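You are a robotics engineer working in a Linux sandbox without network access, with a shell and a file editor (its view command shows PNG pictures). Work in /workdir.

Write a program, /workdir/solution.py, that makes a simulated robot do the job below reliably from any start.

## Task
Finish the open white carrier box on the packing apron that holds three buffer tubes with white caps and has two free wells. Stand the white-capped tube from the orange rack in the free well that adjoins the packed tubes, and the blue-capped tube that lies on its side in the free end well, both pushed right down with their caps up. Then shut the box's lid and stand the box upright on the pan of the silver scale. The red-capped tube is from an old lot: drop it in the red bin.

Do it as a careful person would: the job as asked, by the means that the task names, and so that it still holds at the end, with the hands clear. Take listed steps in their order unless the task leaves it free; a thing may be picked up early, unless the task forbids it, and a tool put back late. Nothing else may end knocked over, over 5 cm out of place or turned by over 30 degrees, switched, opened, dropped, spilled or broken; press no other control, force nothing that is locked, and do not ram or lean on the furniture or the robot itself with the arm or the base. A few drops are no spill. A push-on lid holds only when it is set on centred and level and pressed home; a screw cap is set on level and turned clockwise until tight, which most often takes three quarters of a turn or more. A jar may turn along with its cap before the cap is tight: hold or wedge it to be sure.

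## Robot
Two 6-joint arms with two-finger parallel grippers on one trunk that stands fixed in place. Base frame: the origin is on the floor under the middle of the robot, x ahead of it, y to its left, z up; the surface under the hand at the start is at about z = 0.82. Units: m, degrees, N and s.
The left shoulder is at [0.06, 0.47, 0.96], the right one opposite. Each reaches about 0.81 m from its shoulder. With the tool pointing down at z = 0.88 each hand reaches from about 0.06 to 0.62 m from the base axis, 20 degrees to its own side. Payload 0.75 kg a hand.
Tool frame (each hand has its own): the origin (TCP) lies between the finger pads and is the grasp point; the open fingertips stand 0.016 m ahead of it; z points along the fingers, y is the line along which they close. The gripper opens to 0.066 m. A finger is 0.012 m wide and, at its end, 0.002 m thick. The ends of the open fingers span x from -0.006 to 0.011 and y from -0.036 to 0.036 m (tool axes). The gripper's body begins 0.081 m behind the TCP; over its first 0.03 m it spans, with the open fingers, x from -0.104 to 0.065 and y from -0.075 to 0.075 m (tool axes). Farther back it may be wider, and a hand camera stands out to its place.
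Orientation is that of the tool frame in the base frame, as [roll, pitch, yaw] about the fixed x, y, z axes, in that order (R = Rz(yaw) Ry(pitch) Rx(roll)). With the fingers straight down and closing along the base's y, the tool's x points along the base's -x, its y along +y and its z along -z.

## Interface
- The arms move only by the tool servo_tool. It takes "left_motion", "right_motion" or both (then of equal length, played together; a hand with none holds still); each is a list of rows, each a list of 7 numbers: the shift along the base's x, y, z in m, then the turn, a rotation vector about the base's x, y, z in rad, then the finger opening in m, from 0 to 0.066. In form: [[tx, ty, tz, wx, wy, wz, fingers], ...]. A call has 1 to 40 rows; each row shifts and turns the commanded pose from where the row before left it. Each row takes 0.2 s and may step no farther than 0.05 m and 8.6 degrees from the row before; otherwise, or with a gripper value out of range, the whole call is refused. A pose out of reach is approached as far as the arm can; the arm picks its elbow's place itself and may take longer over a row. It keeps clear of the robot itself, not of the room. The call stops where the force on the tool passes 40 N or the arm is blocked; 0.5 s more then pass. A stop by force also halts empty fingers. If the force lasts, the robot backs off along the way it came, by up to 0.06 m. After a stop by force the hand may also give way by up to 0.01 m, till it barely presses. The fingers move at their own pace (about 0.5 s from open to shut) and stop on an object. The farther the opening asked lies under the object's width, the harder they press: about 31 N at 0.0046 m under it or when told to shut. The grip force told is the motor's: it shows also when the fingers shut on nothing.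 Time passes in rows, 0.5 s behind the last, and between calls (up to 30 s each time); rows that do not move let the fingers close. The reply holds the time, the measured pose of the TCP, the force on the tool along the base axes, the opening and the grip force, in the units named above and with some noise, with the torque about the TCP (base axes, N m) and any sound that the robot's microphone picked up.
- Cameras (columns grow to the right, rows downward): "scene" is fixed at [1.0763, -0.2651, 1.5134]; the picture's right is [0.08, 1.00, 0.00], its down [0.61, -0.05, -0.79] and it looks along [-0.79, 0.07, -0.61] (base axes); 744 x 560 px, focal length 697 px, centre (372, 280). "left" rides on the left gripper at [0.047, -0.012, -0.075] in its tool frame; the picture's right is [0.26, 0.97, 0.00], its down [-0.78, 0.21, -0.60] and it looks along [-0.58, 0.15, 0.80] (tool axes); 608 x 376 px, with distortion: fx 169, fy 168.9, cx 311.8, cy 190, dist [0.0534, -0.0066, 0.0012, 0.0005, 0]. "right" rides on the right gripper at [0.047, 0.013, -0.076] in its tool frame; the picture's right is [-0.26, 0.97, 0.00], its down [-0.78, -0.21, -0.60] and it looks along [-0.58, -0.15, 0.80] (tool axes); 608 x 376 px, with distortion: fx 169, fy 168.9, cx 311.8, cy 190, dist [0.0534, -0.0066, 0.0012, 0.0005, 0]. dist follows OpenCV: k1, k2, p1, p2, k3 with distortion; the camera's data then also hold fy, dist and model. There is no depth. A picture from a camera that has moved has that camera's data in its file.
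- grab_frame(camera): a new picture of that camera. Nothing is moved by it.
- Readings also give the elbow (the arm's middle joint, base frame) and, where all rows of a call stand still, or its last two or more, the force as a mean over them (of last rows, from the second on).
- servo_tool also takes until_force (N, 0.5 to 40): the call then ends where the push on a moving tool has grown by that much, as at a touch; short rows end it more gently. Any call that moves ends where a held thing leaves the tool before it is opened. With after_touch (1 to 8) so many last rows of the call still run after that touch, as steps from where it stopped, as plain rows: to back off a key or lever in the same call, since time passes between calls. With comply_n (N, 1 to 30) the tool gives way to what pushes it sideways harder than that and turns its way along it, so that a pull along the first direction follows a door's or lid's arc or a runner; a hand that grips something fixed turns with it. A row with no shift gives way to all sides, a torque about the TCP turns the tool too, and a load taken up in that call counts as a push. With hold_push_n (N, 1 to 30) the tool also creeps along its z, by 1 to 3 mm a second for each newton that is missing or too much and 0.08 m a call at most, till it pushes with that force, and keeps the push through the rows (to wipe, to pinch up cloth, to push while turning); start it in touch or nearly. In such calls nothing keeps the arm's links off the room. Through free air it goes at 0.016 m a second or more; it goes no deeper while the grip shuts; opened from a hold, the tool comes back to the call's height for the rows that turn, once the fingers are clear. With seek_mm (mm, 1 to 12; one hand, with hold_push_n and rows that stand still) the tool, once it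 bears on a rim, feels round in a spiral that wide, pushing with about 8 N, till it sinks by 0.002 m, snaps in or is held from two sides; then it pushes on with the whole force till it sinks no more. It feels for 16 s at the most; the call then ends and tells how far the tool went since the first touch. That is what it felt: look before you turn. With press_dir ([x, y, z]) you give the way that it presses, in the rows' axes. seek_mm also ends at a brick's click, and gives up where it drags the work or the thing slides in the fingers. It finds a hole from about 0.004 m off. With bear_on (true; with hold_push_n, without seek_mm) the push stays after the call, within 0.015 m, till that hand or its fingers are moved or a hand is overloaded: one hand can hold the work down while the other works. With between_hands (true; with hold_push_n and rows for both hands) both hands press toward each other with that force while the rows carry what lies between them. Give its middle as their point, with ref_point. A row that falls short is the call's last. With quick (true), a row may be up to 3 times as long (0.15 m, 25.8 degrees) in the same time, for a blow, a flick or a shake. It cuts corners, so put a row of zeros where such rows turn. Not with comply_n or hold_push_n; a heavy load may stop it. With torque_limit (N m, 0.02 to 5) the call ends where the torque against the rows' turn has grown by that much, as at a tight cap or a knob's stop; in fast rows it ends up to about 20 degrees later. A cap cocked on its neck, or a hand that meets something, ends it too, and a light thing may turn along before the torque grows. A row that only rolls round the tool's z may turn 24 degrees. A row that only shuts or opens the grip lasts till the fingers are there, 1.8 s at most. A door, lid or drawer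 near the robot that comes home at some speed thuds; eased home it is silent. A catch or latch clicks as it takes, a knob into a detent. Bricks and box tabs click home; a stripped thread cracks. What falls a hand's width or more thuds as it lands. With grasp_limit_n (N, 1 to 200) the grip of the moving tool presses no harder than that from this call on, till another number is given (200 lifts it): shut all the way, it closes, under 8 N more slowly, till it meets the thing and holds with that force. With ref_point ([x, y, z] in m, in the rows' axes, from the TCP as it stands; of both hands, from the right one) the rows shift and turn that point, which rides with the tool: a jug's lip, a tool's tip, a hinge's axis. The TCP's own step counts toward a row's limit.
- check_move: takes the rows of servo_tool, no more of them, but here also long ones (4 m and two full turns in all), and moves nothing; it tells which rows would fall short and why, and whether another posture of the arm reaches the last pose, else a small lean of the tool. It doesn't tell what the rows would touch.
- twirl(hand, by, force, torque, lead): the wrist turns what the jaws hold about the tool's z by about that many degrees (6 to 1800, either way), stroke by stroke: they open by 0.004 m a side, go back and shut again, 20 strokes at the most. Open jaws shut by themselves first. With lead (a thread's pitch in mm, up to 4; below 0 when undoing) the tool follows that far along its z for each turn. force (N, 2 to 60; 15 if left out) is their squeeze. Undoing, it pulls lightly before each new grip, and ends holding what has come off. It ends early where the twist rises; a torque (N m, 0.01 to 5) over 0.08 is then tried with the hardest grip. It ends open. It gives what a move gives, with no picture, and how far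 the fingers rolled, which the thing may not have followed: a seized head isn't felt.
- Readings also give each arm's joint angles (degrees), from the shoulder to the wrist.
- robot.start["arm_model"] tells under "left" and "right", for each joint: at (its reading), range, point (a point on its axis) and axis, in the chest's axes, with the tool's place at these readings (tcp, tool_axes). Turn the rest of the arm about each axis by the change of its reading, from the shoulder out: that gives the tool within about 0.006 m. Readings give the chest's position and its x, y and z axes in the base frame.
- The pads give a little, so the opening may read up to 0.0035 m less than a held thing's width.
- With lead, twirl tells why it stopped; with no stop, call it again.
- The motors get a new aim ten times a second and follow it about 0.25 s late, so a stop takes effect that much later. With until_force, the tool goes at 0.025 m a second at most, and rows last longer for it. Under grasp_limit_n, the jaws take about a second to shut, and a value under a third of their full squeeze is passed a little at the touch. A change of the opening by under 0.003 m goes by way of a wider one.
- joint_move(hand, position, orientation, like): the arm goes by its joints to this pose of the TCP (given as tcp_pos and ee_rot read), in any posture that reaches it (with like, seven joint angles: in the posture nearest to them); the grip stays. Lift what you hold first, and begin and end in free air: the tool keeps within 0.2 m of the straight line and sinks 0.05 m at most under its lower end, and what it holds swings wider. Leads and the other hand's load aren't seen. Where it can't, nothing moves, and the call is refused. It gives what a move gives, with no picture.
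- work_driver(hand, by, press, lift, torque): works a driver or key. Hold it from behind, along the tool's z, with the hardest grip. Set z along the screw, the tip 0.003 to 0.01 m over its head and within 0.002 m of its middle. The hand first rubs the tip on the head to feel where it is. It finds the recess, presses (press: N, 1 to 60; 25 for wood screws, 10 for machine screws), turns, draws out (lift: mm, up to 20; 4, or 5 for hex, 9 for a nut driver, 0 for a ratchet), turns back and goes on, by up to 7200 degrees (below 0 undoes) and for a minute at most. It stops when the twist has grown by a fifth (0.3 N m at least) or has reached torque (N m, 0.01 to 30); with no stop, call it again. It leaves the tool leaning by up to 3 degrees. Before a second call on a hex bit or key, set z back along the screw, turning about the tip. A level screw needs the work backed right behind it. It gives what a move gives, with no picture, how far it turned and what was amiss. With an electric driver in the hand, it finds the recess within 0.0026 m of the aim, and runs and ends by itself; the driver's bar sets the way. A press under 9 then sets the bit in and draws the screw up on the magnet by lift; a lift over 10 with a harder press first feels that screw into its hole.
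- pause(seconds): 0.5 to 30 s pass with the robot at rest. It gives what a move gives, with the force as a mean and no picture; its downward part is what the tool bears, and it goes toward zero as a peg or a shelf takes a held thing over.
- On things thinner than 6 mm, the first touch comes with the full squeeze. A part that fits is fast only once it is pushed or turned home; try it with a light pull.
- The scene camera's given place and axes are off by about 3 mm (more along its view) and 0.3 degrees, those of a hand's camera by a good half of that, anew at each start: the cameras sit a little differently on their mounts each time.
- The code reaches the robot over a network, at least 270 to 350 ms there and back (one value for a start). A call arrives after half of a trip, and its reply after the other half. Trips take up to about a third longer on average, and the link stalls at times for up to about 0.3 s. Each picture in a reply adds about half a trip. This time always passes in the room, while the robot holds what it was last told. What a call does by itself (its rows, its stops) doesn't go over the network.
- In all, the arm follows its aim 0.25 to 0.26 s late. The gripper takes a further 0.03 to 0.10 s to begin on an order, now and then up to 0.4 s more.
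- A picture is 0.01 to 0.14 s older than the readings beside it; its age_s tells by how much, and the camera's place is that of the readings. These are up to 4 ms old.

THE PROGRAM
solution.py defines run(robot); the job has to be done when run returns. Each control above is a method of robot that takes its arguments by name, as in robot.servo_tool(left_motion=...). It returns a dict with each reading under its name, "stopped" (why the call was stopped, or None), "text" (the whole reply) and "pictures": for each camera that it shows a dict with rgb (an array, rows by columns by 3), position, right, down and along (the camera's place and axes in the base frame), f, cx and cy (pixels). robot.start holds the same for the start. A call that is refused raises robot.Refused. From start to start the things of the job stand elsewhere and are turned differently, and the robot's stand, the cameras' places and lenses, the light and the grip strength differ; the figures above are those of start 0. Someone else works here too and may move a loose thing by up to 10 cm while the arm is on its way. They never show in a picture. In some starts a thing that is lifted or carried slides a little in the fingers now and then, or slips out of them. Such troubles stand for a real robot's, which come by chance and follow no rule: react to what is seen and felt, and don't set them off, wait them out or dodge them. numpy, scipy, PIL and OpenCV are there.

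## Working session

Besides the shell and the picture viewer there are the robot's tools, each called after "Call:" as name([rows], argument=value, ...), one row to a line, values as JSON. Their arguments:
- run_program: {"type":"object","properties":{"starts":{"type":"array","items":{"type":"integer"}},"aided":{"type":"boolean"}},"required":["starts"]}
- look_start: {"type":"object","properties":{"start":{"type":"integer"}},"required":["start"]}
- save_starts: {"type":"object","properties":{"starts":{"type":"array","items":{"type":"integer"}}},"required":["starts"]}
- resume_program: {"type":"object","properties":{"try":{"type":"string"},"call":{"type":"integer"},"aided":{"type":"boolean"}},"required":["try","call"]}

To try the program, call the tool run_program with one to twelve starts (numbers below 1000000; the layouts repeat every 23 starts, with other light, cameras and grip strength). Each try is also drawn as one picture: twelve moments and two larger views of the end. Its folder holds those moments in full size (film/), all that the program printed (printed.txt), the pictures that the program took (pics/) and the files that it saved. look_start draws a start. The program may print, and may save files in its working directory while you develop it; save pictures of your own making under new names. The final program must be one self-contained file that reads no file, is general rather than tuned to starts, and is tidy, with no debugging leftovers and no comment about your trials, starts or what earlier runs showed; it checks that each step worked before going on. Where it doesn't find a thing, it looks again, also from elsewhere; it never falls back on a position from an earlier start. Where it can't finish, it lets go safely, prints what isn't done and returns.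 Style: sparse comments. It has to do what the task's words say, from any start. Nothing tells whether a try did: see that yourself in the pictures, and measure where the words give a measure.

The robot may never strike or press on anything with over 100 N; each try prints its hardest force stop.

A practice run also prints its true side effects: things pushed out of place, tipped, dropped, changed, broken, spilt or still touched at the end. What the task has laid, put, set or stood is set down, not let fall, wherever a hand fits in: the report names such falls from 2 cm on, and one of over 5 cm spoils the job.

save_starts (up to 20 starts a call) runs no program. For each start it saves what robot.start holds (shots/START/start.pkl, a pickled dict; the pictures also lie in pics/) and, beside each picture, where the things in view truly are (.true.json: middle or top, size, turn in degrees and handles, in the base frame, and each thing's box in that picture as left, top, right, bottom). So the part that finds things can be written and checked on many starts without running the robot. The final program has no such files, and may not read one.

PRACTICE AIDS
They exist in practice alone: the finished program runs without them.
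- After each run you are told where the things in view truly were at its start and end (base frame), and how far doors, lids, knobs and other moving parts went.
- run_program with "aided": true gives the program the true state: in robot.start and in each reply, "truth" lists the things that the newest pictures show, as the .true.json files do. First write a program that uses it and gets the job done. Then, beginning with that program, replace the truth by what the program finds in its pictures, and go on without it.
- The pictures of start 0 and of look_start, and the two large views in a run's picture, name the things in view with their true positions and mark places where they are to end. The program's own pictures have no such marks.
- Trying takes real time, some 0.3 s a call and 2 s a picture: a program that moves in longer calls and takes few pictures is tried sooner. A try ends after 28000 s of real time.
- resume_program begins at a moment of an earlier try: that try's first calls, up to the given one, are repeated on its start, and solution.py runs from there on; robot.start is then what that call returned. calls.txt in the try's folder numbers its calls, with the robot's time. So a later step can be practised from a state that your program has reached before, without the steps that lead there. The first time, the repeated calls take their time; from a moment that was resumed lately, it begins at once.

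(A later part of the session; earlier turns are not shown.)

View /workdir/v/a.png

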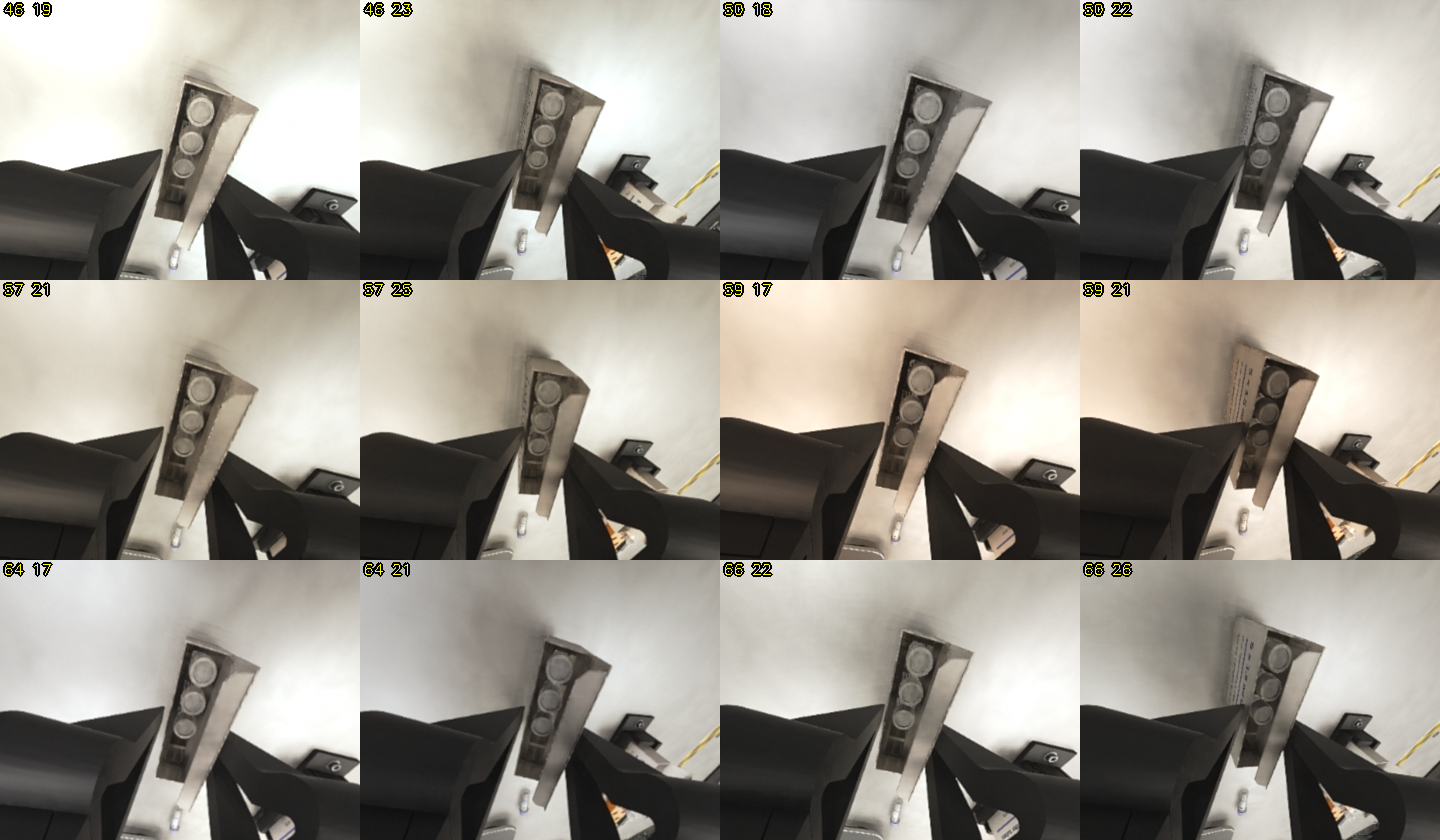

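```bash
cd /workdir && wc -l parts/* && cat parts/c_arm.py
```

```text
  119 parts/a_geom.py
   97 parts/b_view.py
  217 parts/b_zfit.py
  198 parts/b_zshapes.py
  244 parts/c_arm.py
  105 parts/d_world.py
  183 parts/e_rig.py
  249 parts/f_find.py
  454 parts/g_job.py
 1866 total


# ---------------------------------------------------------------- arms

JOINTS = [0, 1, 3, 4, 5, 6]
OPEN = 0.066


class Chain:
    """Forward and inverse kinematics of one arm."""

    def __init__(self, start, side):
        model, chest = start["arm_model"][side], np.array(start["chest position"])
        self.at = np.radians(model["at"])[JOINTS]
        self.low, self.high = np.radians(model["range"])[JOINTS].T
        self.points = np.array(model["point"])[JOINTS] + chest
        self.axes = unit(np.array(model["axis"])[JOINTS])
        self.tool = Pose(model["tcp"] + chest, Rotation.from_matrix(np.array(model["tool_axes"]).T).as_matrix())
        self.shoulder, self.wrist = self.points[1], self.tool.inv @ self.points[4]
        self.stretch = norm(self.points[2] - self.shoulder) + norm(self.points[4] - self.points[2])

    def links(self, q):
        R, t, axes, points = np.eye(3), np.zeros(3), [], []
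        for axis, point, change in zip(self.axes, self.points, q - self.at):
            axes.append(R @ axis)
            points.append(R @ point + t)
            step = turn(axis * change)
            R, t = R @ step, t + R @ (point - step @ point)
        return Pose(t, R) @ self.tool, np.array(axes), np.array(points)

    def jacobian(self, q):
        now, axes, points = self.links(q)
        return np.vstack([np.cross(axes, now.p - points).T, axes.T])

    def forward(self, q):
        return self.links(q)[0]

    def inverse(self, goal, q, steps=40):
        """Joint angles near q for a pose, or None."""
        for _ in range(steps):
            now, axes, points = self.links(q)
            miss = np.r_[goal.p - now.p, 0.3 * rotvec(goal.R @ now.R.T)]
            if norm(miss) < 2e-6:
                return q
            J = np.vstack([np.cross(axes, now.p - points).T, 0.3 * axes.T])
            d = np.linalg.solve(J.T @ J + (1e-7 + 0.02 * miss @ miss) * np.eye(6), J.T @ miss)
            q = q + d * min(1.0, 0.5 / np.abs(d).max())
        return q if norm(miss) < 2e-4 else None

    def solve(self, goal):
        """Joint angles for a pose with the elbow up and the wrist unflipped, or None."""
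        wrist = goal @ self.wrist - self.shoulder
        if not 0.2 < norm(wrist) < self.stretch:
            return None
        q = np.radians([0, 25, 70, 0, 60, 0])
        q[0] = self.at[0] + np.radians(wrap(heading(wrist) - heading(self.points[4] - self.shoulder)))
        twist = self.forward(q).R.T @ goal.R
        q[5] = np.arctan2(twist[1, 0] - twist[0, 1], twist[0, 0] + twist[1, 1])
        q = self.inverse(goal, q)
        if q is None:
            return None
        if np.sin(q[4]) < 0:
            q = q * (1, 1, 1, 1, -1, 1) + (0, 0, 0, np.pi, 0, np.pi)
        q = np.radians(wrap(np.degrees(q)))
        return q if self.strain(q) < np.inf else None

    def strain(self, q):
        """How near the joints are to their ends, to full stretch and to a straight wrist."""
        spare = np.degrees(np.r_[q - self.low, self.high - q, 2.4 - abs(q[3]), q[4], q[2]])
        least, plenty = np.r_[[4] * 13, 10, 32], np.r_[[20] * 13, 28, 68]
        cost = np.r_[[1] * 14, 5] @ np.maximum((plenty - spare) / (plenty - least), 0) ** 2
        return cost if (spare > least).all() else np.inf


class Play:
    """Learns by how much each joint's command must lead it: friction, sag and a drifting rest.

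    The last six states are the error in the commanded pose that the program keeps track of."""

    def __init__(self):
        self.state = np.radians(np.r_[0.2, 1.05, 0.45, 0.22, 0.22, 0.25, 0, 2.4, 0.8, 2, 1.5, 0, np.zeros(12)])
        self.cov = np.diag(np.radians(np.r_[0.08, 0.25, 0.15, 0.1, 0.1, 0.12, 0, 0.8, 0.8, 1.5, 1.5, 0, [0.1] * 6, [0] * 6]) ** 2)
        self.doubt_command(0.01, 1.5)

    def doubt_command(self, shift, degrees):
        self.cov[18:, :] = self.cov[:, 18:] = 0
        self.cov[18:, 18:] = spread(shift, degrees)

    def lead(self, J, way):
        return self.state[:6] * way + self.state[6:12] * J[2] + self.state[12:18]

    def learn(self, J, R, lag, way, travel):
        self.cov[12:18, 12:18] += np.diag(np.radians(0.02 + 0.004 * np.degrees(travel) * np.ones(6)) ** 2)
        inverse = J.T @ np.linalg.inv(J @ J.T + 1e-5 * np.eye(6))
        H = np.hstack([np.diag(way), np.diag(J[2]), np.eye(6), inverse[:, :3], inverse[:, 3:] @ R])
        noise = np.diag(np.where(way == 0, self.state[:6], 0) ** 2 + np.radians(0.05) ** 2)
        noise = noise + inverse @ spread(0.5 * MM, 0.14) @ inverse.T
        gain = self.cov @ H.T @ np.linalg.inv(H @ self.cov @ H.T + noise)
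        self.state += gain @ (lag - self.lead(J, way))
        self.cov -= gain @ H @ self.cov
        self.state[:6] = np.maximum(self.state[:6], np.radians(0.03))
        error, self.state[18:] = self.state[18:].copy(), 0
        return error


class Arm:
    """Goals are true poses of the tool; joint angles are always those that the motors read."""

    def __init__(self, rig, side):
        self.rig, self.world, self.side, self.camera = rig, rig.world, side, side + " camera"
        self.chain, self.play, self.opening = Chain(rig.state, side), Play(), OPEN
        self.q = np.radians(self.value("joint angles"))[JOINTS]
        self.world.add_arm(self)
        self.sense()
        self.mount = self.chain.forward(self.q).inv @ View(rig.state["pictures"][side]).pose
        self.world.put(self.camera, self.mount, spread([0.0012, 0.0012, 0.0018], 0.2), side)
        self.command = self.chain.forward(self.q)
        self.learn(self.q, np.zeros(6), 0.0)

    def value(self, name):
        return np.array(self.rig.state[f"{self.side}_{name}"])

    @property
    def tool(self):
        return self.world.pose(self.side)

    @property
    def width(self):
        return float(self.value("grip_width"))

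    @property
    def load(self):
        return next((name for name in THINGS if self.world.parent.get(name) == self.side), None)

    def sense(self):
        """Takes the joint angles from the last reply, refined by the finer reading of the tool's place."""
        coarse = np.radians(self.value("joint angles"))[JOINTS]
        J, miss = self.chain.jacobian(coarse)[:3], self.value("tcp_pos") - self.chain.forward(coarse).p
        q = coarse + J.T @ np.linalg.solve(J @ J.T + 1e-3 * np.eye(3), miss)
        self.world.loosen(self.side, q - self.q)
        self.q = q

    def tool_at(self, q):
        return self.chain.forward(q + self.world.offsets(self.side, q)) @ self.world.value[self.side]

    def joints(self, goal, near=None):
        goal = goal @ self.world.value[self.side].inv
        q = self.chain.solve(goal) if near is None else self.chain.inverse(goal, near + self.world.offsets(self.side, near))
        return None if q is None else q - self.world.offsets(self.side, q - self.world.offsets(self.side, q))

    def send(self, poses, opening=None, **options):
        if opening is not None:
            self.opening = float(np.clip(opening, 0.0, OPEN))
        rows = []
        for pose in poses:
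            d, w = pose.p - self.command.p, rotvec(pose.R @ self.command.R.T)
            n = int(max(norm(d) / 0.049, np.degrees(norm(w)) / 8.4)) + 1
            rows += [[*map(float, np.r_[d, w] / n), self.opening]] * n
            self.command = pose
        for i in range(0, len(rows), 40):
            self.rig.state = self.rig.robot.servo_tool(**{f"{self.side}_motion": rows[i:i + 40]}, **options)
            for arm in self.rig.arms.values():
                arm.sense()
            if self.rig.state["stopped"]:
                STOP(self)
                self.command = self.chain.forward(self.q)
                self.play.doubt_command(0.4 * MM, 0.1)
                break
        if self.load and self.opening == 0 and self.width < 0.005:
            raise Lost(self.release(spread(0.03, 20)))
        return not self.rig.state["stopped"]

    def release(self, cov):
        """Notes that the hand no longer holds its load."""
        name = self.load
        self.world.attach(name, None, cov)
        return name

    def learn(self, aim, way, travel):
        error = self.play.learn(self.chain.jacobian(self.q), self.command.R, aim - self.q, way, travel)
        self.command = Pose(self.command.p - error[:3], self.command.R @ turn(-error[3:]))

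    def follow(self, path, opening=None, free=True, **options):
        """Runs through joint angles, each command leading by the joint's play; at the end it lets the joints rest."""
        start = before = self.q
        aims, way = [], np.zeros(6)
        for q in path:
            J = self.chain.jacobian(q)
            moving = np.abs(q - before) > np.radians(0.025)
            way = np.where(moving, np.sign(q - before), way)
            if not aims:
                aims.append(before + self.play.lead(J, 0.7 * way))
            aims.append(q + self.play.lead(J, way))
            before = np.where(moving, q, before)
        aim = aims[-1]
        aims += [aim] * 2 + [q + self.play.lead(J, 0.15 * way)] * free
        done = self.send([self.chain.forward(q) for q in aims], opening, **options)
        if done and free:
            went = self.q - start
            sure = (np.abs(went) > np.radians(0.12)) & ((np.sign(went) == way) | (np.abs(went) > 0.05))
            self.learn(np.where(sure, aim, aims[-1]), np.where(sure, way, 0), np.abs(went).max())
        return done

    def line(self, goal, step=0.02, begin=None):
        """Joint angles along the straight way to a pose, or None."""
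        q = self.q if begin is None else begin
        begin, path = self.tool_at(q), []
        d = goal.minus(begin)
        n = int(max(norm(d[:3]) / step, np.degrees(norm(d[3:])) / 6)) + 1
        for i in range(1, n + 1):
            q = self.joints(begin.toward(goal, i / n), q)
            if q is None or (q < self.chain.low).any() or (q > self.chain.high).any():
                return None
            path.append(q)
        return path

    def sweep(self, begin, goal):
        """Joint angles along the straight way in joint space."""
        poses = [self.chain.forward(begin + (goal - begin) * s) for s in np.linspace(0, 1, 9)]
        steps = np.array([b.minus(a) for a, b in zip(poses, poses[1:])])
        n = int(8 * max(np.linalg.norm(steps[:, :3], axis=1).max() / 0.03,
                        np.degrees(np.linalg.norm(steps[:, 3:], axis=1).max()) / 7.5,
                        np.degrees(np.abs(goal - begin).max()) / 80)) + 1
        return [begin + (goal - begin) * i / n for i in range(1, n + 1)]

    def move(self, goal, step=0.02, **options):
        path = self.line(goal, step)
        if path is None:
            raise Unreachable(f"the {self.side} arm does not reach")
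        return self.follow(path, **options)

    def settle(self, goal, within, tries=4, point=(0, 0, 0)):
        """Moves until a point of the tool is where the goal has it, within so much along each base axis."""
        for _ in range(tries):
            miss = self.tool @ point - goal @ point
            MISS(self, miss)
            if (np.abs(miss) < within).all():
                return True
            self.move(goal, 0.008)
        return bool((np.abs(self.tool @ point - goal @ point) < within).all())

    def grip(self, opening, **options):
        self.send([self.command] * 3, opening, **options)
        return self.width
```

```bash
cd /workdir && sed -n 1,420p parts/g_job.py
```

```text
# ---------------------------------------------------------------- the job

GRIP, FINGERTIP = np.array([3.3, 0, 11]) * MM, np.array([3.3, 0, 16]) * MM
WELLS = {WHITE_TUBE: -PITCH * Y, BLUE_TUBE: -2 * PITCH * Y}
SLIP = spread([0.002, 0.3 * MM, 0.002], [1.5, 6, 0.01])
REGRASP = 5  # the cost of having to set a thing down and take it anew
NUDGED = [standing(0.003, 3)]
# A slanted tube dips a side of its tip into the well and slides home: the tip's offset along the well's diagonal
# and its height over the mouth (mm), and the share of the slant that is left.
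ENTRY = [(0.6, -1.5, 1), (-1.6, -3, 0.7), (-0.3, -5, 0)]
# Folding the lid with the fingers astride the box: the front fingertip's x and z in the box's frame (mm),
# the hand's tilt over the box (degrees), the opening (mm), and the steps taken to get there.
FOLD = [(-14.5, 47.5, 0, 43, 1), (-12, 47, 0, 25, 2), (-12, 46, 32, 25, 3), (-19, 49, 32, 25, 1), (-25, 49, 32, 25, 1),
        (-25, 34, 32, 25, 2)]


class Job(Scout):
    def holder(self, name):
        return next((arm for arm in self.arms.values() if arm.load == name), None)

    def check_on(self, arm, name, least=0.36, wider=NUDGED):
        """Looks at a thing with a hand's camera; it must be where it was, or else the rack that it stands in."""
        view = self.survey(arm.side, name)
        if not self.see(view, name, least, wider):
            if self.world.parent[name] != RACK:
                raise Lost(name)
            if not self.see(view, RACK, 0.33):
                raise Lost(RACK)

    def confirm(self, name, views, least):
        """A larger thing must be where it was, in one of the views that should show it well."""
        views = [view for view in views if self.in_sight(view, name, 0.5)]
        if not any([self.see(view, name, least, [standing(0.005, 3)]) for view in views]):
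            raise Lost(name)

    # ------------------------------------------------------------ picking a tube up

    def grasps(self, name):
        """Ways to take a tube: a cost, the lean from its axis if by the cap, the tool's axes, the point gripped."""
        axis = self.world.pose(name).R[:, 2]
        if axis[2] > 0.7:
            return [(0, lean, aligning(Z, axis) @ tool_axes(head, lean), 0 * Z)
                    for lean, head in product((35, 45, 55), range(-180, 180, 10))]
        by_cap = [(0, lean, tool_axes(heading(-axis), 90 - lean, 180), 0 * Z) for lean in (62, 66, 70, 76, 83)]
        by_waist = [((lean / 40) ** 2 + (skew / 15) ** 2, None, tool_axes(heading(axis) + skew, lean, roll), TIP / 3)
                    for skew, lean, roll in product((0, 20, -20, 38, -38), range(-45, 46, 15), (0, 180))]
        return by_waist + by_cap * (name in WELLS)

    def plan_pick(self, name):
        tube, options = self.world.pose(name), []
        for arm in self.arms.values():
            distance, tips, onward = self.surroundings(arm, [name]), finger_points(0.028), {}
            for cost, lean, R, point in self.grasps(name):
                cost += self.cost(arm, holding(R, tube @ point, GRIP), distance, tips, 0.004)
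                if cost < np.inf:
                    if lean not in onward:
                        held = Pose(GRIP, tool_axes(0, lean or 0).T)
                        ways = self.ways_to_bin(arm) if name == RED_TUBE else self.ways_in(arm, name, held) if lean else []
                        onward[lean] = min([REGRASP] + [way[0] for way in ways])
                    options.append((cost + onward[lean], arm, R, point))
        return cheapest(options, f"take the {name}", 30)

    def pick(self, name):
        arm, R, point = self.plan_pick(name)
        self.park(self.other(arm))
        planned = self.world.pose(name)
        lying, back = planned.R[2, 2] < 0.7, unit(Z - R[:, 2])

        def at(way):
            tube = self.world.pose(name)
            turned = about(Z, lying * (heading(tube.R[:, 2]) - heading(planned.R[:, 2])))
            return holding(turned @ R, tube @ point + way * back, GRIP)

        self.travel(arm, at(0.06), 0.045)
        self.check_on(arm, name, 0.22, [level_spread(planned, [0.003, 0.003, 0.2 * MM], [0.2, 0.2, 5])] * int(lying))
        for way in (0.025, 0.009):
            arm.move(at(way), 0.01, opening=0.028)
            self.check_on(arm, name, 0.22, ())
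        arm.settle(at(-0.7 * MM * lying), 1.1 * MM, point=GRIP)
        if not 0.006 < arm.grip(0, grasp_limit_n=200) < 0.016:
            arm.grip(0.028)
            arm.move(at(0.05), 0.01)
            raise Lost(name)
        held = self.world.between(name, arm.side)[0]
        note('gripped', arm.width, fmt(held.p))
        pinched = Pose(held.p * (1, 0, 1), aligning(held.R[:, 2], held.R[:, 2] * (1, 0, 1)) @ held.R)
        pinched.R = np.c_[np.cross(Y, pinched.R[:, 2]), Y, pinched.R[:, 2]]
        self.world.put(name, pinched, spread([0.001, 0.3 * MM, 0.001], [1, 2.5, 0.01]), arm.side)
        arm.move(arm.tool.shifted((0.025 if lying else 0.035) * Z), 0.007)
        self.see(self.survey(arm.side), name, 0.3, [SLIP])
        note('held', fmt(self.world.value[name].p), angle(self.world.value[name].R[:, 2], -Z))
        return arm

    # ------------------------------------------------------------ standing it in its well

    def over_well(self, name, held, head, height, aside=0.0, slant=0.0):
        """The tool's pose that has the held tube's tip at a height over its well, the cap a little off the lid."""
        R = tool_axes(head, angle(held.R[:, 2], -Z))
        R = aligning(R @ held.R[:, 2], (-0.05 - 0.08 * slant, -0.11 * slant, 1)) @ R
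        return self.world.pose(BOX) @ holding(R, WELLS[name] + aside + height * Z, held @ TIP)

    @staticmethod
    def below_cap(held):
        """How much lower than by its cap a tube is held."""
        return max(-(held.inv @ GRIP)[2] - 0.001, 0)

    def ways_in(self, arm, name, held):
        if self.below_cap(held) > 0.008:
            return []
        distance, tips = self.surroundings(arm, [name]), finger_points(0.016)

        def cost(head):
            return max(self.cost(arm, self.over_well(name, held, head, 0.031, slant=slant), distance, tips, 0.0) for slant in (0, 1))

        return [(cost(head) + (head / 70) ** 2, head) for head in range(-60, 61, 10)]

    def post_watcher(self, arm, postures, target, across):
        """Puts the hand's camera where it sees the target from the side of the other hand's heading."""
        distance = self.surroundings(arm, others=postures, depth=max(NEAR_SIDE, target[0] + 0.08))
        tips, options = finger_points(OPEN), []
        for swing, dip in product((-120, -100, -80, -60, 60, 80, 100, 120), (25, 37, 50)):
            if abs(wrap(across + swing - self.world.pose(BOX).yaw)) < 102:
                for roll, far in product((180, 135, -135, 90, -90, 0), (0.125, 0.16, 0.2, 0.26)):
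                    goal = self.eyeing(arm, target, far, across + swing, dip, roll)
                    cost = ((abs(swing) - 90) / 50) ** 2 + ((dip - 45) / 25) ** 2 + 10 * (far - 0.125)
                    options.append((cost + self.cost(arm, goal, distance, tips, 0.015), goal, swing, dip, roll, far))
        self.travel(arm, cheapest(options, "watch the box")[0], OPEN)
        self.survey(arm.side)

    def track(self, name, sources, whole=False):
        """Looks at the box and the held tube; gives the tip's place over its well."""
        self.world.blur(BOX, standing(0.3 * MM, 0.3))
        self.world.blur(name, SLIP * (0.3 if whole else 0.01))
        views = [self.look(source) for source in sources]
        if not self.see_together(views, BOX, NUDGED[0]):
            raise Lost(BOX)
        seen = [self.see(view, name, 0.4, [4 * SLIP] * (whole and view is views[0])) for view in views]
        tube = self.world.between(name, BOX)[0]
        note('tip', fmt(tube @ TIP - WELLS[name]), np.degrees(tube.R[:2, 2]).round(1), 'held', fmt(self.world.value[name].p), TRUTH(self, '', self.world.pose(name) @ (-0.019 * Z)), STATE(self))
        return tube @ TIP - WELLS[name], seen

    def insert(self, arm, name):
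        head, = cheapest(self.ways_in(arm, name, self.world.value[name]), f"put the {name} in", 20)
        watcher, diagonal = self.other(arm), (X + Y) * MM

        def at(height, aside=0 * Z, slant=1.0):
            return self.over_well(name, self.world.value[name], head, height, aside, slant)

        self.park(watcher)
        self.travel(arm, at(0.066), clear=0.025)
        self.track(name, [arm.side])
        box, sources = self.world.pose(BOX), [arm.side, "scene"]
        with suppress(Unreachable):
            postures = [q for q in (arm.q, arm.joints(at(0.024, slant=0))) if q is not None]
            self.post_watcher(watcher, postures, box @ (WELLS[name] + 0.052 * Z), box.yaw + head)
            sources = [watcher.side, arm.side]
        for attempt in range(12):
            offset = about(Z, 137 * attempt - 49) @ X * 0.5 * MM * np.sqrt(max(attempt - 1, 0))
            arm.move(at(0.06), 0.008)
            tip, seen = self.track(name, sources, True)
            if norm(tip[:2]) > 0.004 or not (seen[0] or (any(seen) and attempt > 1)):
                continue
            aim = offset + ENTRY[0][0] * diagonal
            arm.move(at(0.046, aim), 0.006)
            self.track(name, sources)
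            arm.move(at(0.041, aim), 0.005)
            for _ in range(3):
                arm.settle(at(WELL_MOUTH + 0.0045, aim), np.array([0.4, 0.4, 1.2]) * MM, 4, self.world.value[name] @ TIP)
                if np.abs(self.track(name, sources)[0] - aim)[:2].max() < 0.55 * MM:
                    break
            for aside, height, slant in ENTRY:
                arm.move(at(WELL_MOUTH + height * MM, offset + aside * diagonal, slant), 0.0015, free=False)
            if self.track(name, sources)[0][2] < WELL_MOUTH - 0.0015:
                arm.move(at(0.019 + self.below_cap(self.world.value[name]), slant=0), 0.003)
                if (self.world.between(name, BOX)[0] @ TIP)[2] < WELL_MOUTH - 0.004:
                    break
        else:
            raise Failed(f"the {name} does not go into its well")
        note('IN after', attempt + 1)
        arm.grip(0.0165)
        self.assume_in_well(name)
        arm.move(arm.tool.shifted(0.03 * Z - 0.025 * about(Z, box.yaw + head) @ X), 0.008)

    def assume_in_well(self, name):
        self.world.put(name, Pose(WELLS[name] + WELL_FLOOR * Z - TIP), spread([0.4 * MM, 0.4 * MM, 0.001], 1), BOX)

    def view_box(self, steep):
        box = self.world.pose(BOX)
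        view = self.peer(box @ (0.045 * Z), 0.15, BOX, NEAR_SIDE + 0.02, steep=steep, facing=box.yaw)
        if not self.see(view, BOX, 0.35, NUDGED):
            raise Lost(BOX)
        return view

    def seated(self, name):
        """Whether a tube's cap shows in its well, level with the others."""
        view = self.view_box(60)
        top = ring(CAP / 2 * Z, 6.2 * MM, -1, 24, channel=CAPS[name] or GREY)
        found = self.match(view, name, lambda eye: top, spread([0, 0, 0.003], 0))
        tint = view.contrast(found.pose @ (CAP / 2 * Z)[None], 0.012, BLUE, rank=6)[0]
        proud = found.pose.minus(self.world.pose(name))[2]
        note('SEATED', '%.2f tint %.2f proud %.1f' % (found.merit, tint, proud / MM), TRUTH(self, '', self.world.pose(name) @ (-0.019 * Z)), STATE(self))
        return proud < 0.005 and (tint > 0.12 if CAPS[name] else found.merit > 0.35 and tint < 0.3)

    def pack(self, name):
        self.need(BOX, name)
        if self.world.parent[name] != BOX:
            self.insert(self.holder(name) or self.pick(name), name)
        if not self.seated(name):
            self.press(*self.lid_hand(), WELLS[name] + 0.046 * Z, 0.09)
            if not self.seated(name):
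                raise Lost(name)
        self.packed += 1
        self.world.forget(name)

    # ------------------------------------------------------------ shutting the lid

    def astride(self, R, x, z, tilt, opening):
        tilted = about(Y, -tilt)
        return self.world.pose(BOX) @ holding(tilted @ R, (np.array([x, 0, z]) + tilted @ X * opening / 2) * MM, FINGERTIP)

    def lid_hand(self):
        """The arm, and its tool's axes in the box's frame, that best gets astride the box."""
        options = []
        for arm in self.arms.values():
            distance = self.surroundings(arm, [BOX, *WELLS])
            for head, lean in product((90, -90), (0, 12, -12, 24)):
                R = tool_axes(head, lean)
                costs = [self.cost(arm, self.astride(R, *key[:4]), distance, finger_points(key[3] * MM), 0.003) for key in FOLD[::5]]
                options.append((sum(costs) + (lean / 40) ** 2, arm, R))
        arm, R = cheapest(options, "get at the lid", 20)
        self.park(self.other(arm))
        return arm, R

    def fold(self, arm, R):
        """One finger braces the box's front while the other brings the lid over and tucks it in."""
        self.travel(arm, self.astride(R, -23, 100, 0, 66), OPEN)
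        self.check_on(arm, BOX)
        arm.move(self.astride(R, -23, 75, 0, 66))
        self.check_on(arm, BOX)
        arm.move(self.astride(R, -20, 47, 0, 58), 0.008, opening=0.058)
        self.see(self.look(arm.side), BOX, wider=NUDGED)
        arm.move(self.astride(R, *FOLD[0][:4]), 0.002, opening=FOLD[0][3] * MM)
        arm.settle(self.astride(R, *FOLD[0][:4]), 1.2 * MM, point=FINGERTIP)
        for before, after in zip(FOLD, FOLD[1:]):
            for key in np.linspace(before[:4], after[:4], after[4] + 1)[1:]:
                arm.move(self.astride(R, *key), 0.002, opening=key[3] * MM)
                FOLDING(self, arm, key)
        note('folded', self.state.get('heard'))
        arm.move(self.astride(R, -25, 58, 32, 25), 0.005)
        arm.move(self.astride(R, -25, 76, 0, 50), 0.01, opening=0.05)
        view, pushed = self.look(arm.side), standing(0.007, 5)
        self.gauge_lid(view, (0, 70, 110, 145), pushed)
        if not self.see(view, BOX, 0.3, [pushed]):
            raise Lost(BOX)

    def press(self, arm, R, point, start):
        """Pushes the shut fingertips down from a height to a point in the box's frame."""
        def at(height):
            return self.world.pose(BOX) @ holding(R, point * (1, 1, 0) + height * Z, FINGERTIP)

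        self.travel(arm, at(start + 0.015), 0.04, 0.02)
        self.check_on(arm, BOX, 0.3)
        arm.move(at(start + 0.004), 0.005, opening=0.0)
        arm.settle(at(start), 0.001, point=FINGERTIP)
        arm.move(at(point[2]), 0.002, free=False)
        note('pressed', fmt(self.world.between(arm.side, BOX)[0] @ FINGERTIP), arm.value('ft_force'))
        arm.move(at(start + 0.022), 0.008)

    def gauge_lid(self, view, angles, loose=0.0):
        """Takes the lid to stand at that one of the angles which suits a view best."""
        merits = [self.match(view, BOX, box_shape(min(self.packed, 4), lid), loose).merit for lid in angles]
        note('LID', np.round(merits, 2), STATE(self))
        self.lid = angles[np.argmax(merits)]

    def shut(self):
        self.need(BOX)
        for _ in range(4):
            arm, R = self.lid_hand()
            if self.lid > 45:
                self.fold(arm, R)
            if self.lid <= 45:
                self.press(arm, R, np.array([-4.5, 0, 46]) * MM, 0.058)
                self.gauge_lid(self.view_box(30), (0, 12, 120))
                if self.lid == 0:
                    return
        raise Failed("the lid does not stay shut")

    # ------------------------------------------------------------ standing the box on the scale

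    def on_pan(self, held, yaw, height):
        return self.world.pose(SCALE) @ flat(*(PAN + height * Z), yaw) @ held.inv

    def ways_to_pan(self, arm, held):
        distance, tips = self.surroundings(arm, [BOX]), finger_points(0.04)
        return [(self.cost(arm, self.on_pan(held, yaw, 0), distance, tips, 0.003) + (wrap(2 * yaw) / 80) ** 2, yaw)
                for yaw in (0, 10, -10, 20, -20, 180, 170, -170)]

    def lift_box(self):
        options = []
        for arm in self.arms.values():
            distance = self.surroundings(arm, [BOX])
            for head, lean, roll in product((90, -90), (0, 15, 25, 35, 45), (0, 180)):
                grasp = holding(tool_axes(head, lean, roll), 0.032 * Z, GRIP)
                cost = self.cost(arm, self.world.pose(BOX) @ grasp, distance, finger_points(0.04), 0.003)
                if cost < np.inf:
                    options.append((cost + min(REGRASP, min(self.ways_to_pan(arm, grasp.inv))[0]) + (lean / 60) ** 2, arm, grasp))
        arm, grasp = cheapest(options, "carry the box", 20)
        self.park(self.other(arm))
        back = unit(0.4 * Z - grasp.R[:, 2])
        self.travel(arm, self.world.pose(BOX) @ grasp.shifted(0.075 * back), 0.05)
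        self.check_on(arm, BOX, 0.3)
        arm.move(self.world.pose(BOX) @ grasp.shifted(0.04 * back), 0.01, opening=0.04)
        self.check_on(arm, BOX, 0.3)
        arm.move(self.world.pose(BOX) @ grasp, 0.006)
        arm.settle(self.world.pose(BOX) @ grasp, 0.001, point=GRIP)
        arm.grip(0, grasp_limit_n=20)
        if not 0.016 < arm.grip(0) < 0.026:
            arm.grip(0.05)
            arm.move(arm.tool.shifted(0.06 * Z), 0.01)
            raise Lost(BOX)
        self.world.attach(BOX, arm.side, spread(0.5 * MM, 1))
        arm.move(arm.tool.shifted(0.012 * Z), 0.004)
        return arm

    def put_on_pan(self, arm):
        yaw, = cheapest(self.ways_to_pan(arm, self.world.value[BOX]), "reach the scale", 20)
        self.travel(arm, self.on_pan(self.world.value[BOX], yaw, 0.012), clear=0.012)
        views = [self.look(arm.side), self.look("scene")]
        self.confirm(SCALE, views, 0.33)
        self.see(views[0], BOX, 0.4, [spread(0.002, 4)])
        note('over', STATE(self), self.world.pose(BOX).p)
        for height in (0.004, -0.003):
            arm.move(self.on_pan(self.world.value[BOX], yaw, height), 0.002, free=height > 0)
        arm.grip(0.04)
        self.world.put(BOX, flat(*PAN, yaw), standing(0.002, 2), SCALE)
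        arm.move(arm.tool.shifted(0.065 * Z), 0.008)

    def weigh(self):
        self.need(SCALE, BOX)
        if self.world.parent[BOX] != SCALE:
            arm = self.holder(BOX) or self.lift_box()
            self.put_on_pan(arm)
            if self.see(self.look(arm.side), BOX, 0.4, NUDGED):
                note('WEIGHED', STATE(self), self.world.pose(BOX).p)
                return
        if not self.see(self.peer(self.world.pose(BOX) @ (0.03 * Z), 0.17, BOX, steep=55), BOX, 0.33, [standing(0.006, 6)]):
            raise Lost(BOX)

    # ------------------------------------------------------------ dropping the old tube

    def ways_to_bin(self, arm):
        distance, bin_ = self.surroundings(arm, [BIN, RED_TUBE]), self.world.pose(BIN)
        goals = [(lean, bin_ @ holding(tool_axes(head, lean, roll), 0.035 * Z, GRIP))
                 for head, lean, roll in product((90, -90), (0, 15), (0, 180))]
        return [(self.cost(arm, goal, distance, finger_points(0.03), 0.003) + lean / 50 + abs(heading(goal.R[:, 0]) % 360 - 180) / 360, goal)
                for lean, goal in goals]

    def put_in_bin(self, arm):
        goal, = cheapest(self.ways_to_bin(arm), "reach the bin", 20)
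        self.travel(arm, goal.shifted(0.065 * Z), clear=0.025)
        self.confirm(BIN, [self.look(arm.side), self.look("scene")], 0.33)
        arm.move(cheapest(self.ways_to_bin(arm), "reach the bin", 20)[0], 0.01)
        arm.grip(0.03)
        self.world.put(RED_TUBE, Pose(0.01 * Z, LYING.R), spread(0.02, 20), BIN)
        arm.move(arm.tool.shifted(0.09 * Z), 0.015)

    def discard(self):
        self.need(BIN, RED_TUBE)
        if self.world.parent[RED_TUBE] != BIN:
            arm = self.holder(RED_TUBE) or self.pick(RED_TUBE)
            self.put_in_bin(arm)
            if self.in_bin(self.look(arm.side)):
                return
        if not self.in_bin(self.peer(self.world.pose(BIN).p, 0.24)):
            raise Lost(RED_TUBE)

    def in_bin(self, view):
        """Whether something pale of a tube's size lies on the bin's red floor."""
        self.confirm(BIN, [view], 0.25)
        view.pose = self.world.pose(view.camera)
        at = view.project(self.world.pose(BIN) @ block_points((-0.038, -0.052, 0.008), (0.038, 0.057, 0.0081), 0.002))
        redness = sample(view.channels[RED], at)
        pale = (view.sees(at) & (redness < 0.3 * np.median(redness))).sum()
        note('IN BIN', pale, len(at), view.sees(at).mean(), np.median(redness))
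        return pale > 50

    # ------------------------------------------------------------ keeping at it

    def set_down(self, arm):
        """Puts what a hand holds on a free spot that both arms reach."""
        name, options = arm.load, []
        distance, tips, held = self.surroundings(arm, depth=NEAR_SIDE), self.tips(arm, arm.width + 0.016), self.world.value[name]
        for x, y, yaw, flip in product((0.29, 0.35, 0.41), np.arange(-4, 5) * 0.05, range(0, 360, 45), (0, 180)):
            pose = flat(x, y, 0, yaw) @ SIGNS[name].rest @ Pose(R=about(Z, flip))
            goal = pose @ held.inv
            if goal.R[2, 2] < -0.4 and distance(goal @ tips, 0.0).min() > 0.025:
                awkward = 2 + 2 * pose.R[0] @ (-X if name == BOX else Z)
                options.append((self.cost(arm, goal, distance, tips, 0.025) + (y / 0.08) ** 2 + abs(x - 0.36) / 0.1 + awkward, goal, pose))
        goal, pose = cheapest(options, f"set the {name} down", 30)
        self.travel(arm, goal.shifted(0.025 * Z), clear=0.02)
        arm.move(goal, 0.003)
        arm.grip(arm.width + 0.016)
        self.world.put(name, pose, level_spread(pose, [0.004, 0.004, 0.3 * MM], [0.2, 0.2, 5]))
        arm.move(goal.shifted(0.065 * Z), 0.008)

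    def free_hands(self):
        for arm in self.arms.values():
            if arm.load:
                self.set_down(arm)

    def achieve(self, step, *args):
        """Does a step; what is lost on the way is looked for anew, and after other trouble it is taken up afresh."""
        for tries_left in range(6, -1, -1):
            try:
                return step(*args)
            except Failed as trouble:
                note('TROUBLE', repr(trouble), self.robot.n)
                if isinstance(trouble, Lost):
```

```bash
cd /workdir && sed -n '421,$p' parts/g_job.py
```

```text
                    self.mislaid(trouble.name)
                else:
                    self.free_hands()
                if not tries_left or isinstance(trouble, Missing):
                    raise

    def mislaid(self, name):
        """A tube that was lost right over its well may have dropped into it."""
        loose = name in WELLS and self.world.parent[name] is None and self.world.knows(BOX)
        if loose and norm((self.world.between(name, BOX)[0] @ TIP - WELLS[name])[:2]) < 0.01:
            self.assume_in_well(name)
        else:
            self.lose(name)


def run(robot):
    job = Job(RECORD(robot))
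    job.look_round()
    carrier_steps = [("stand the white-capped tube in its well", job.pack, WHITE_TUBE),
                     ("stand the blue-capped tube in its well", job.pack, BLUE_TUBE),
                     ("shut the lid", job.shut), ("stand the box on the scale", job.weigh)]
    for steps in (carrier_steps, [("drop the red-capped tube in the bin", job.discard)]):
        try:
            while steps:
                note('STEP', steps[0][0], job.robot.n, job.state['time_s'])
                job.achieve(*steps[0][1:])
                steps.pop(0)
        except Failed as trouble:
            note('FAILED', trouble)
            print(f"Not done ({trouble}): {', '.join(step[0] for step in steps)}.")
            with suppress(Failed):
                job.free_hands()
    with suppress(Failed):
        job.park_both()
```

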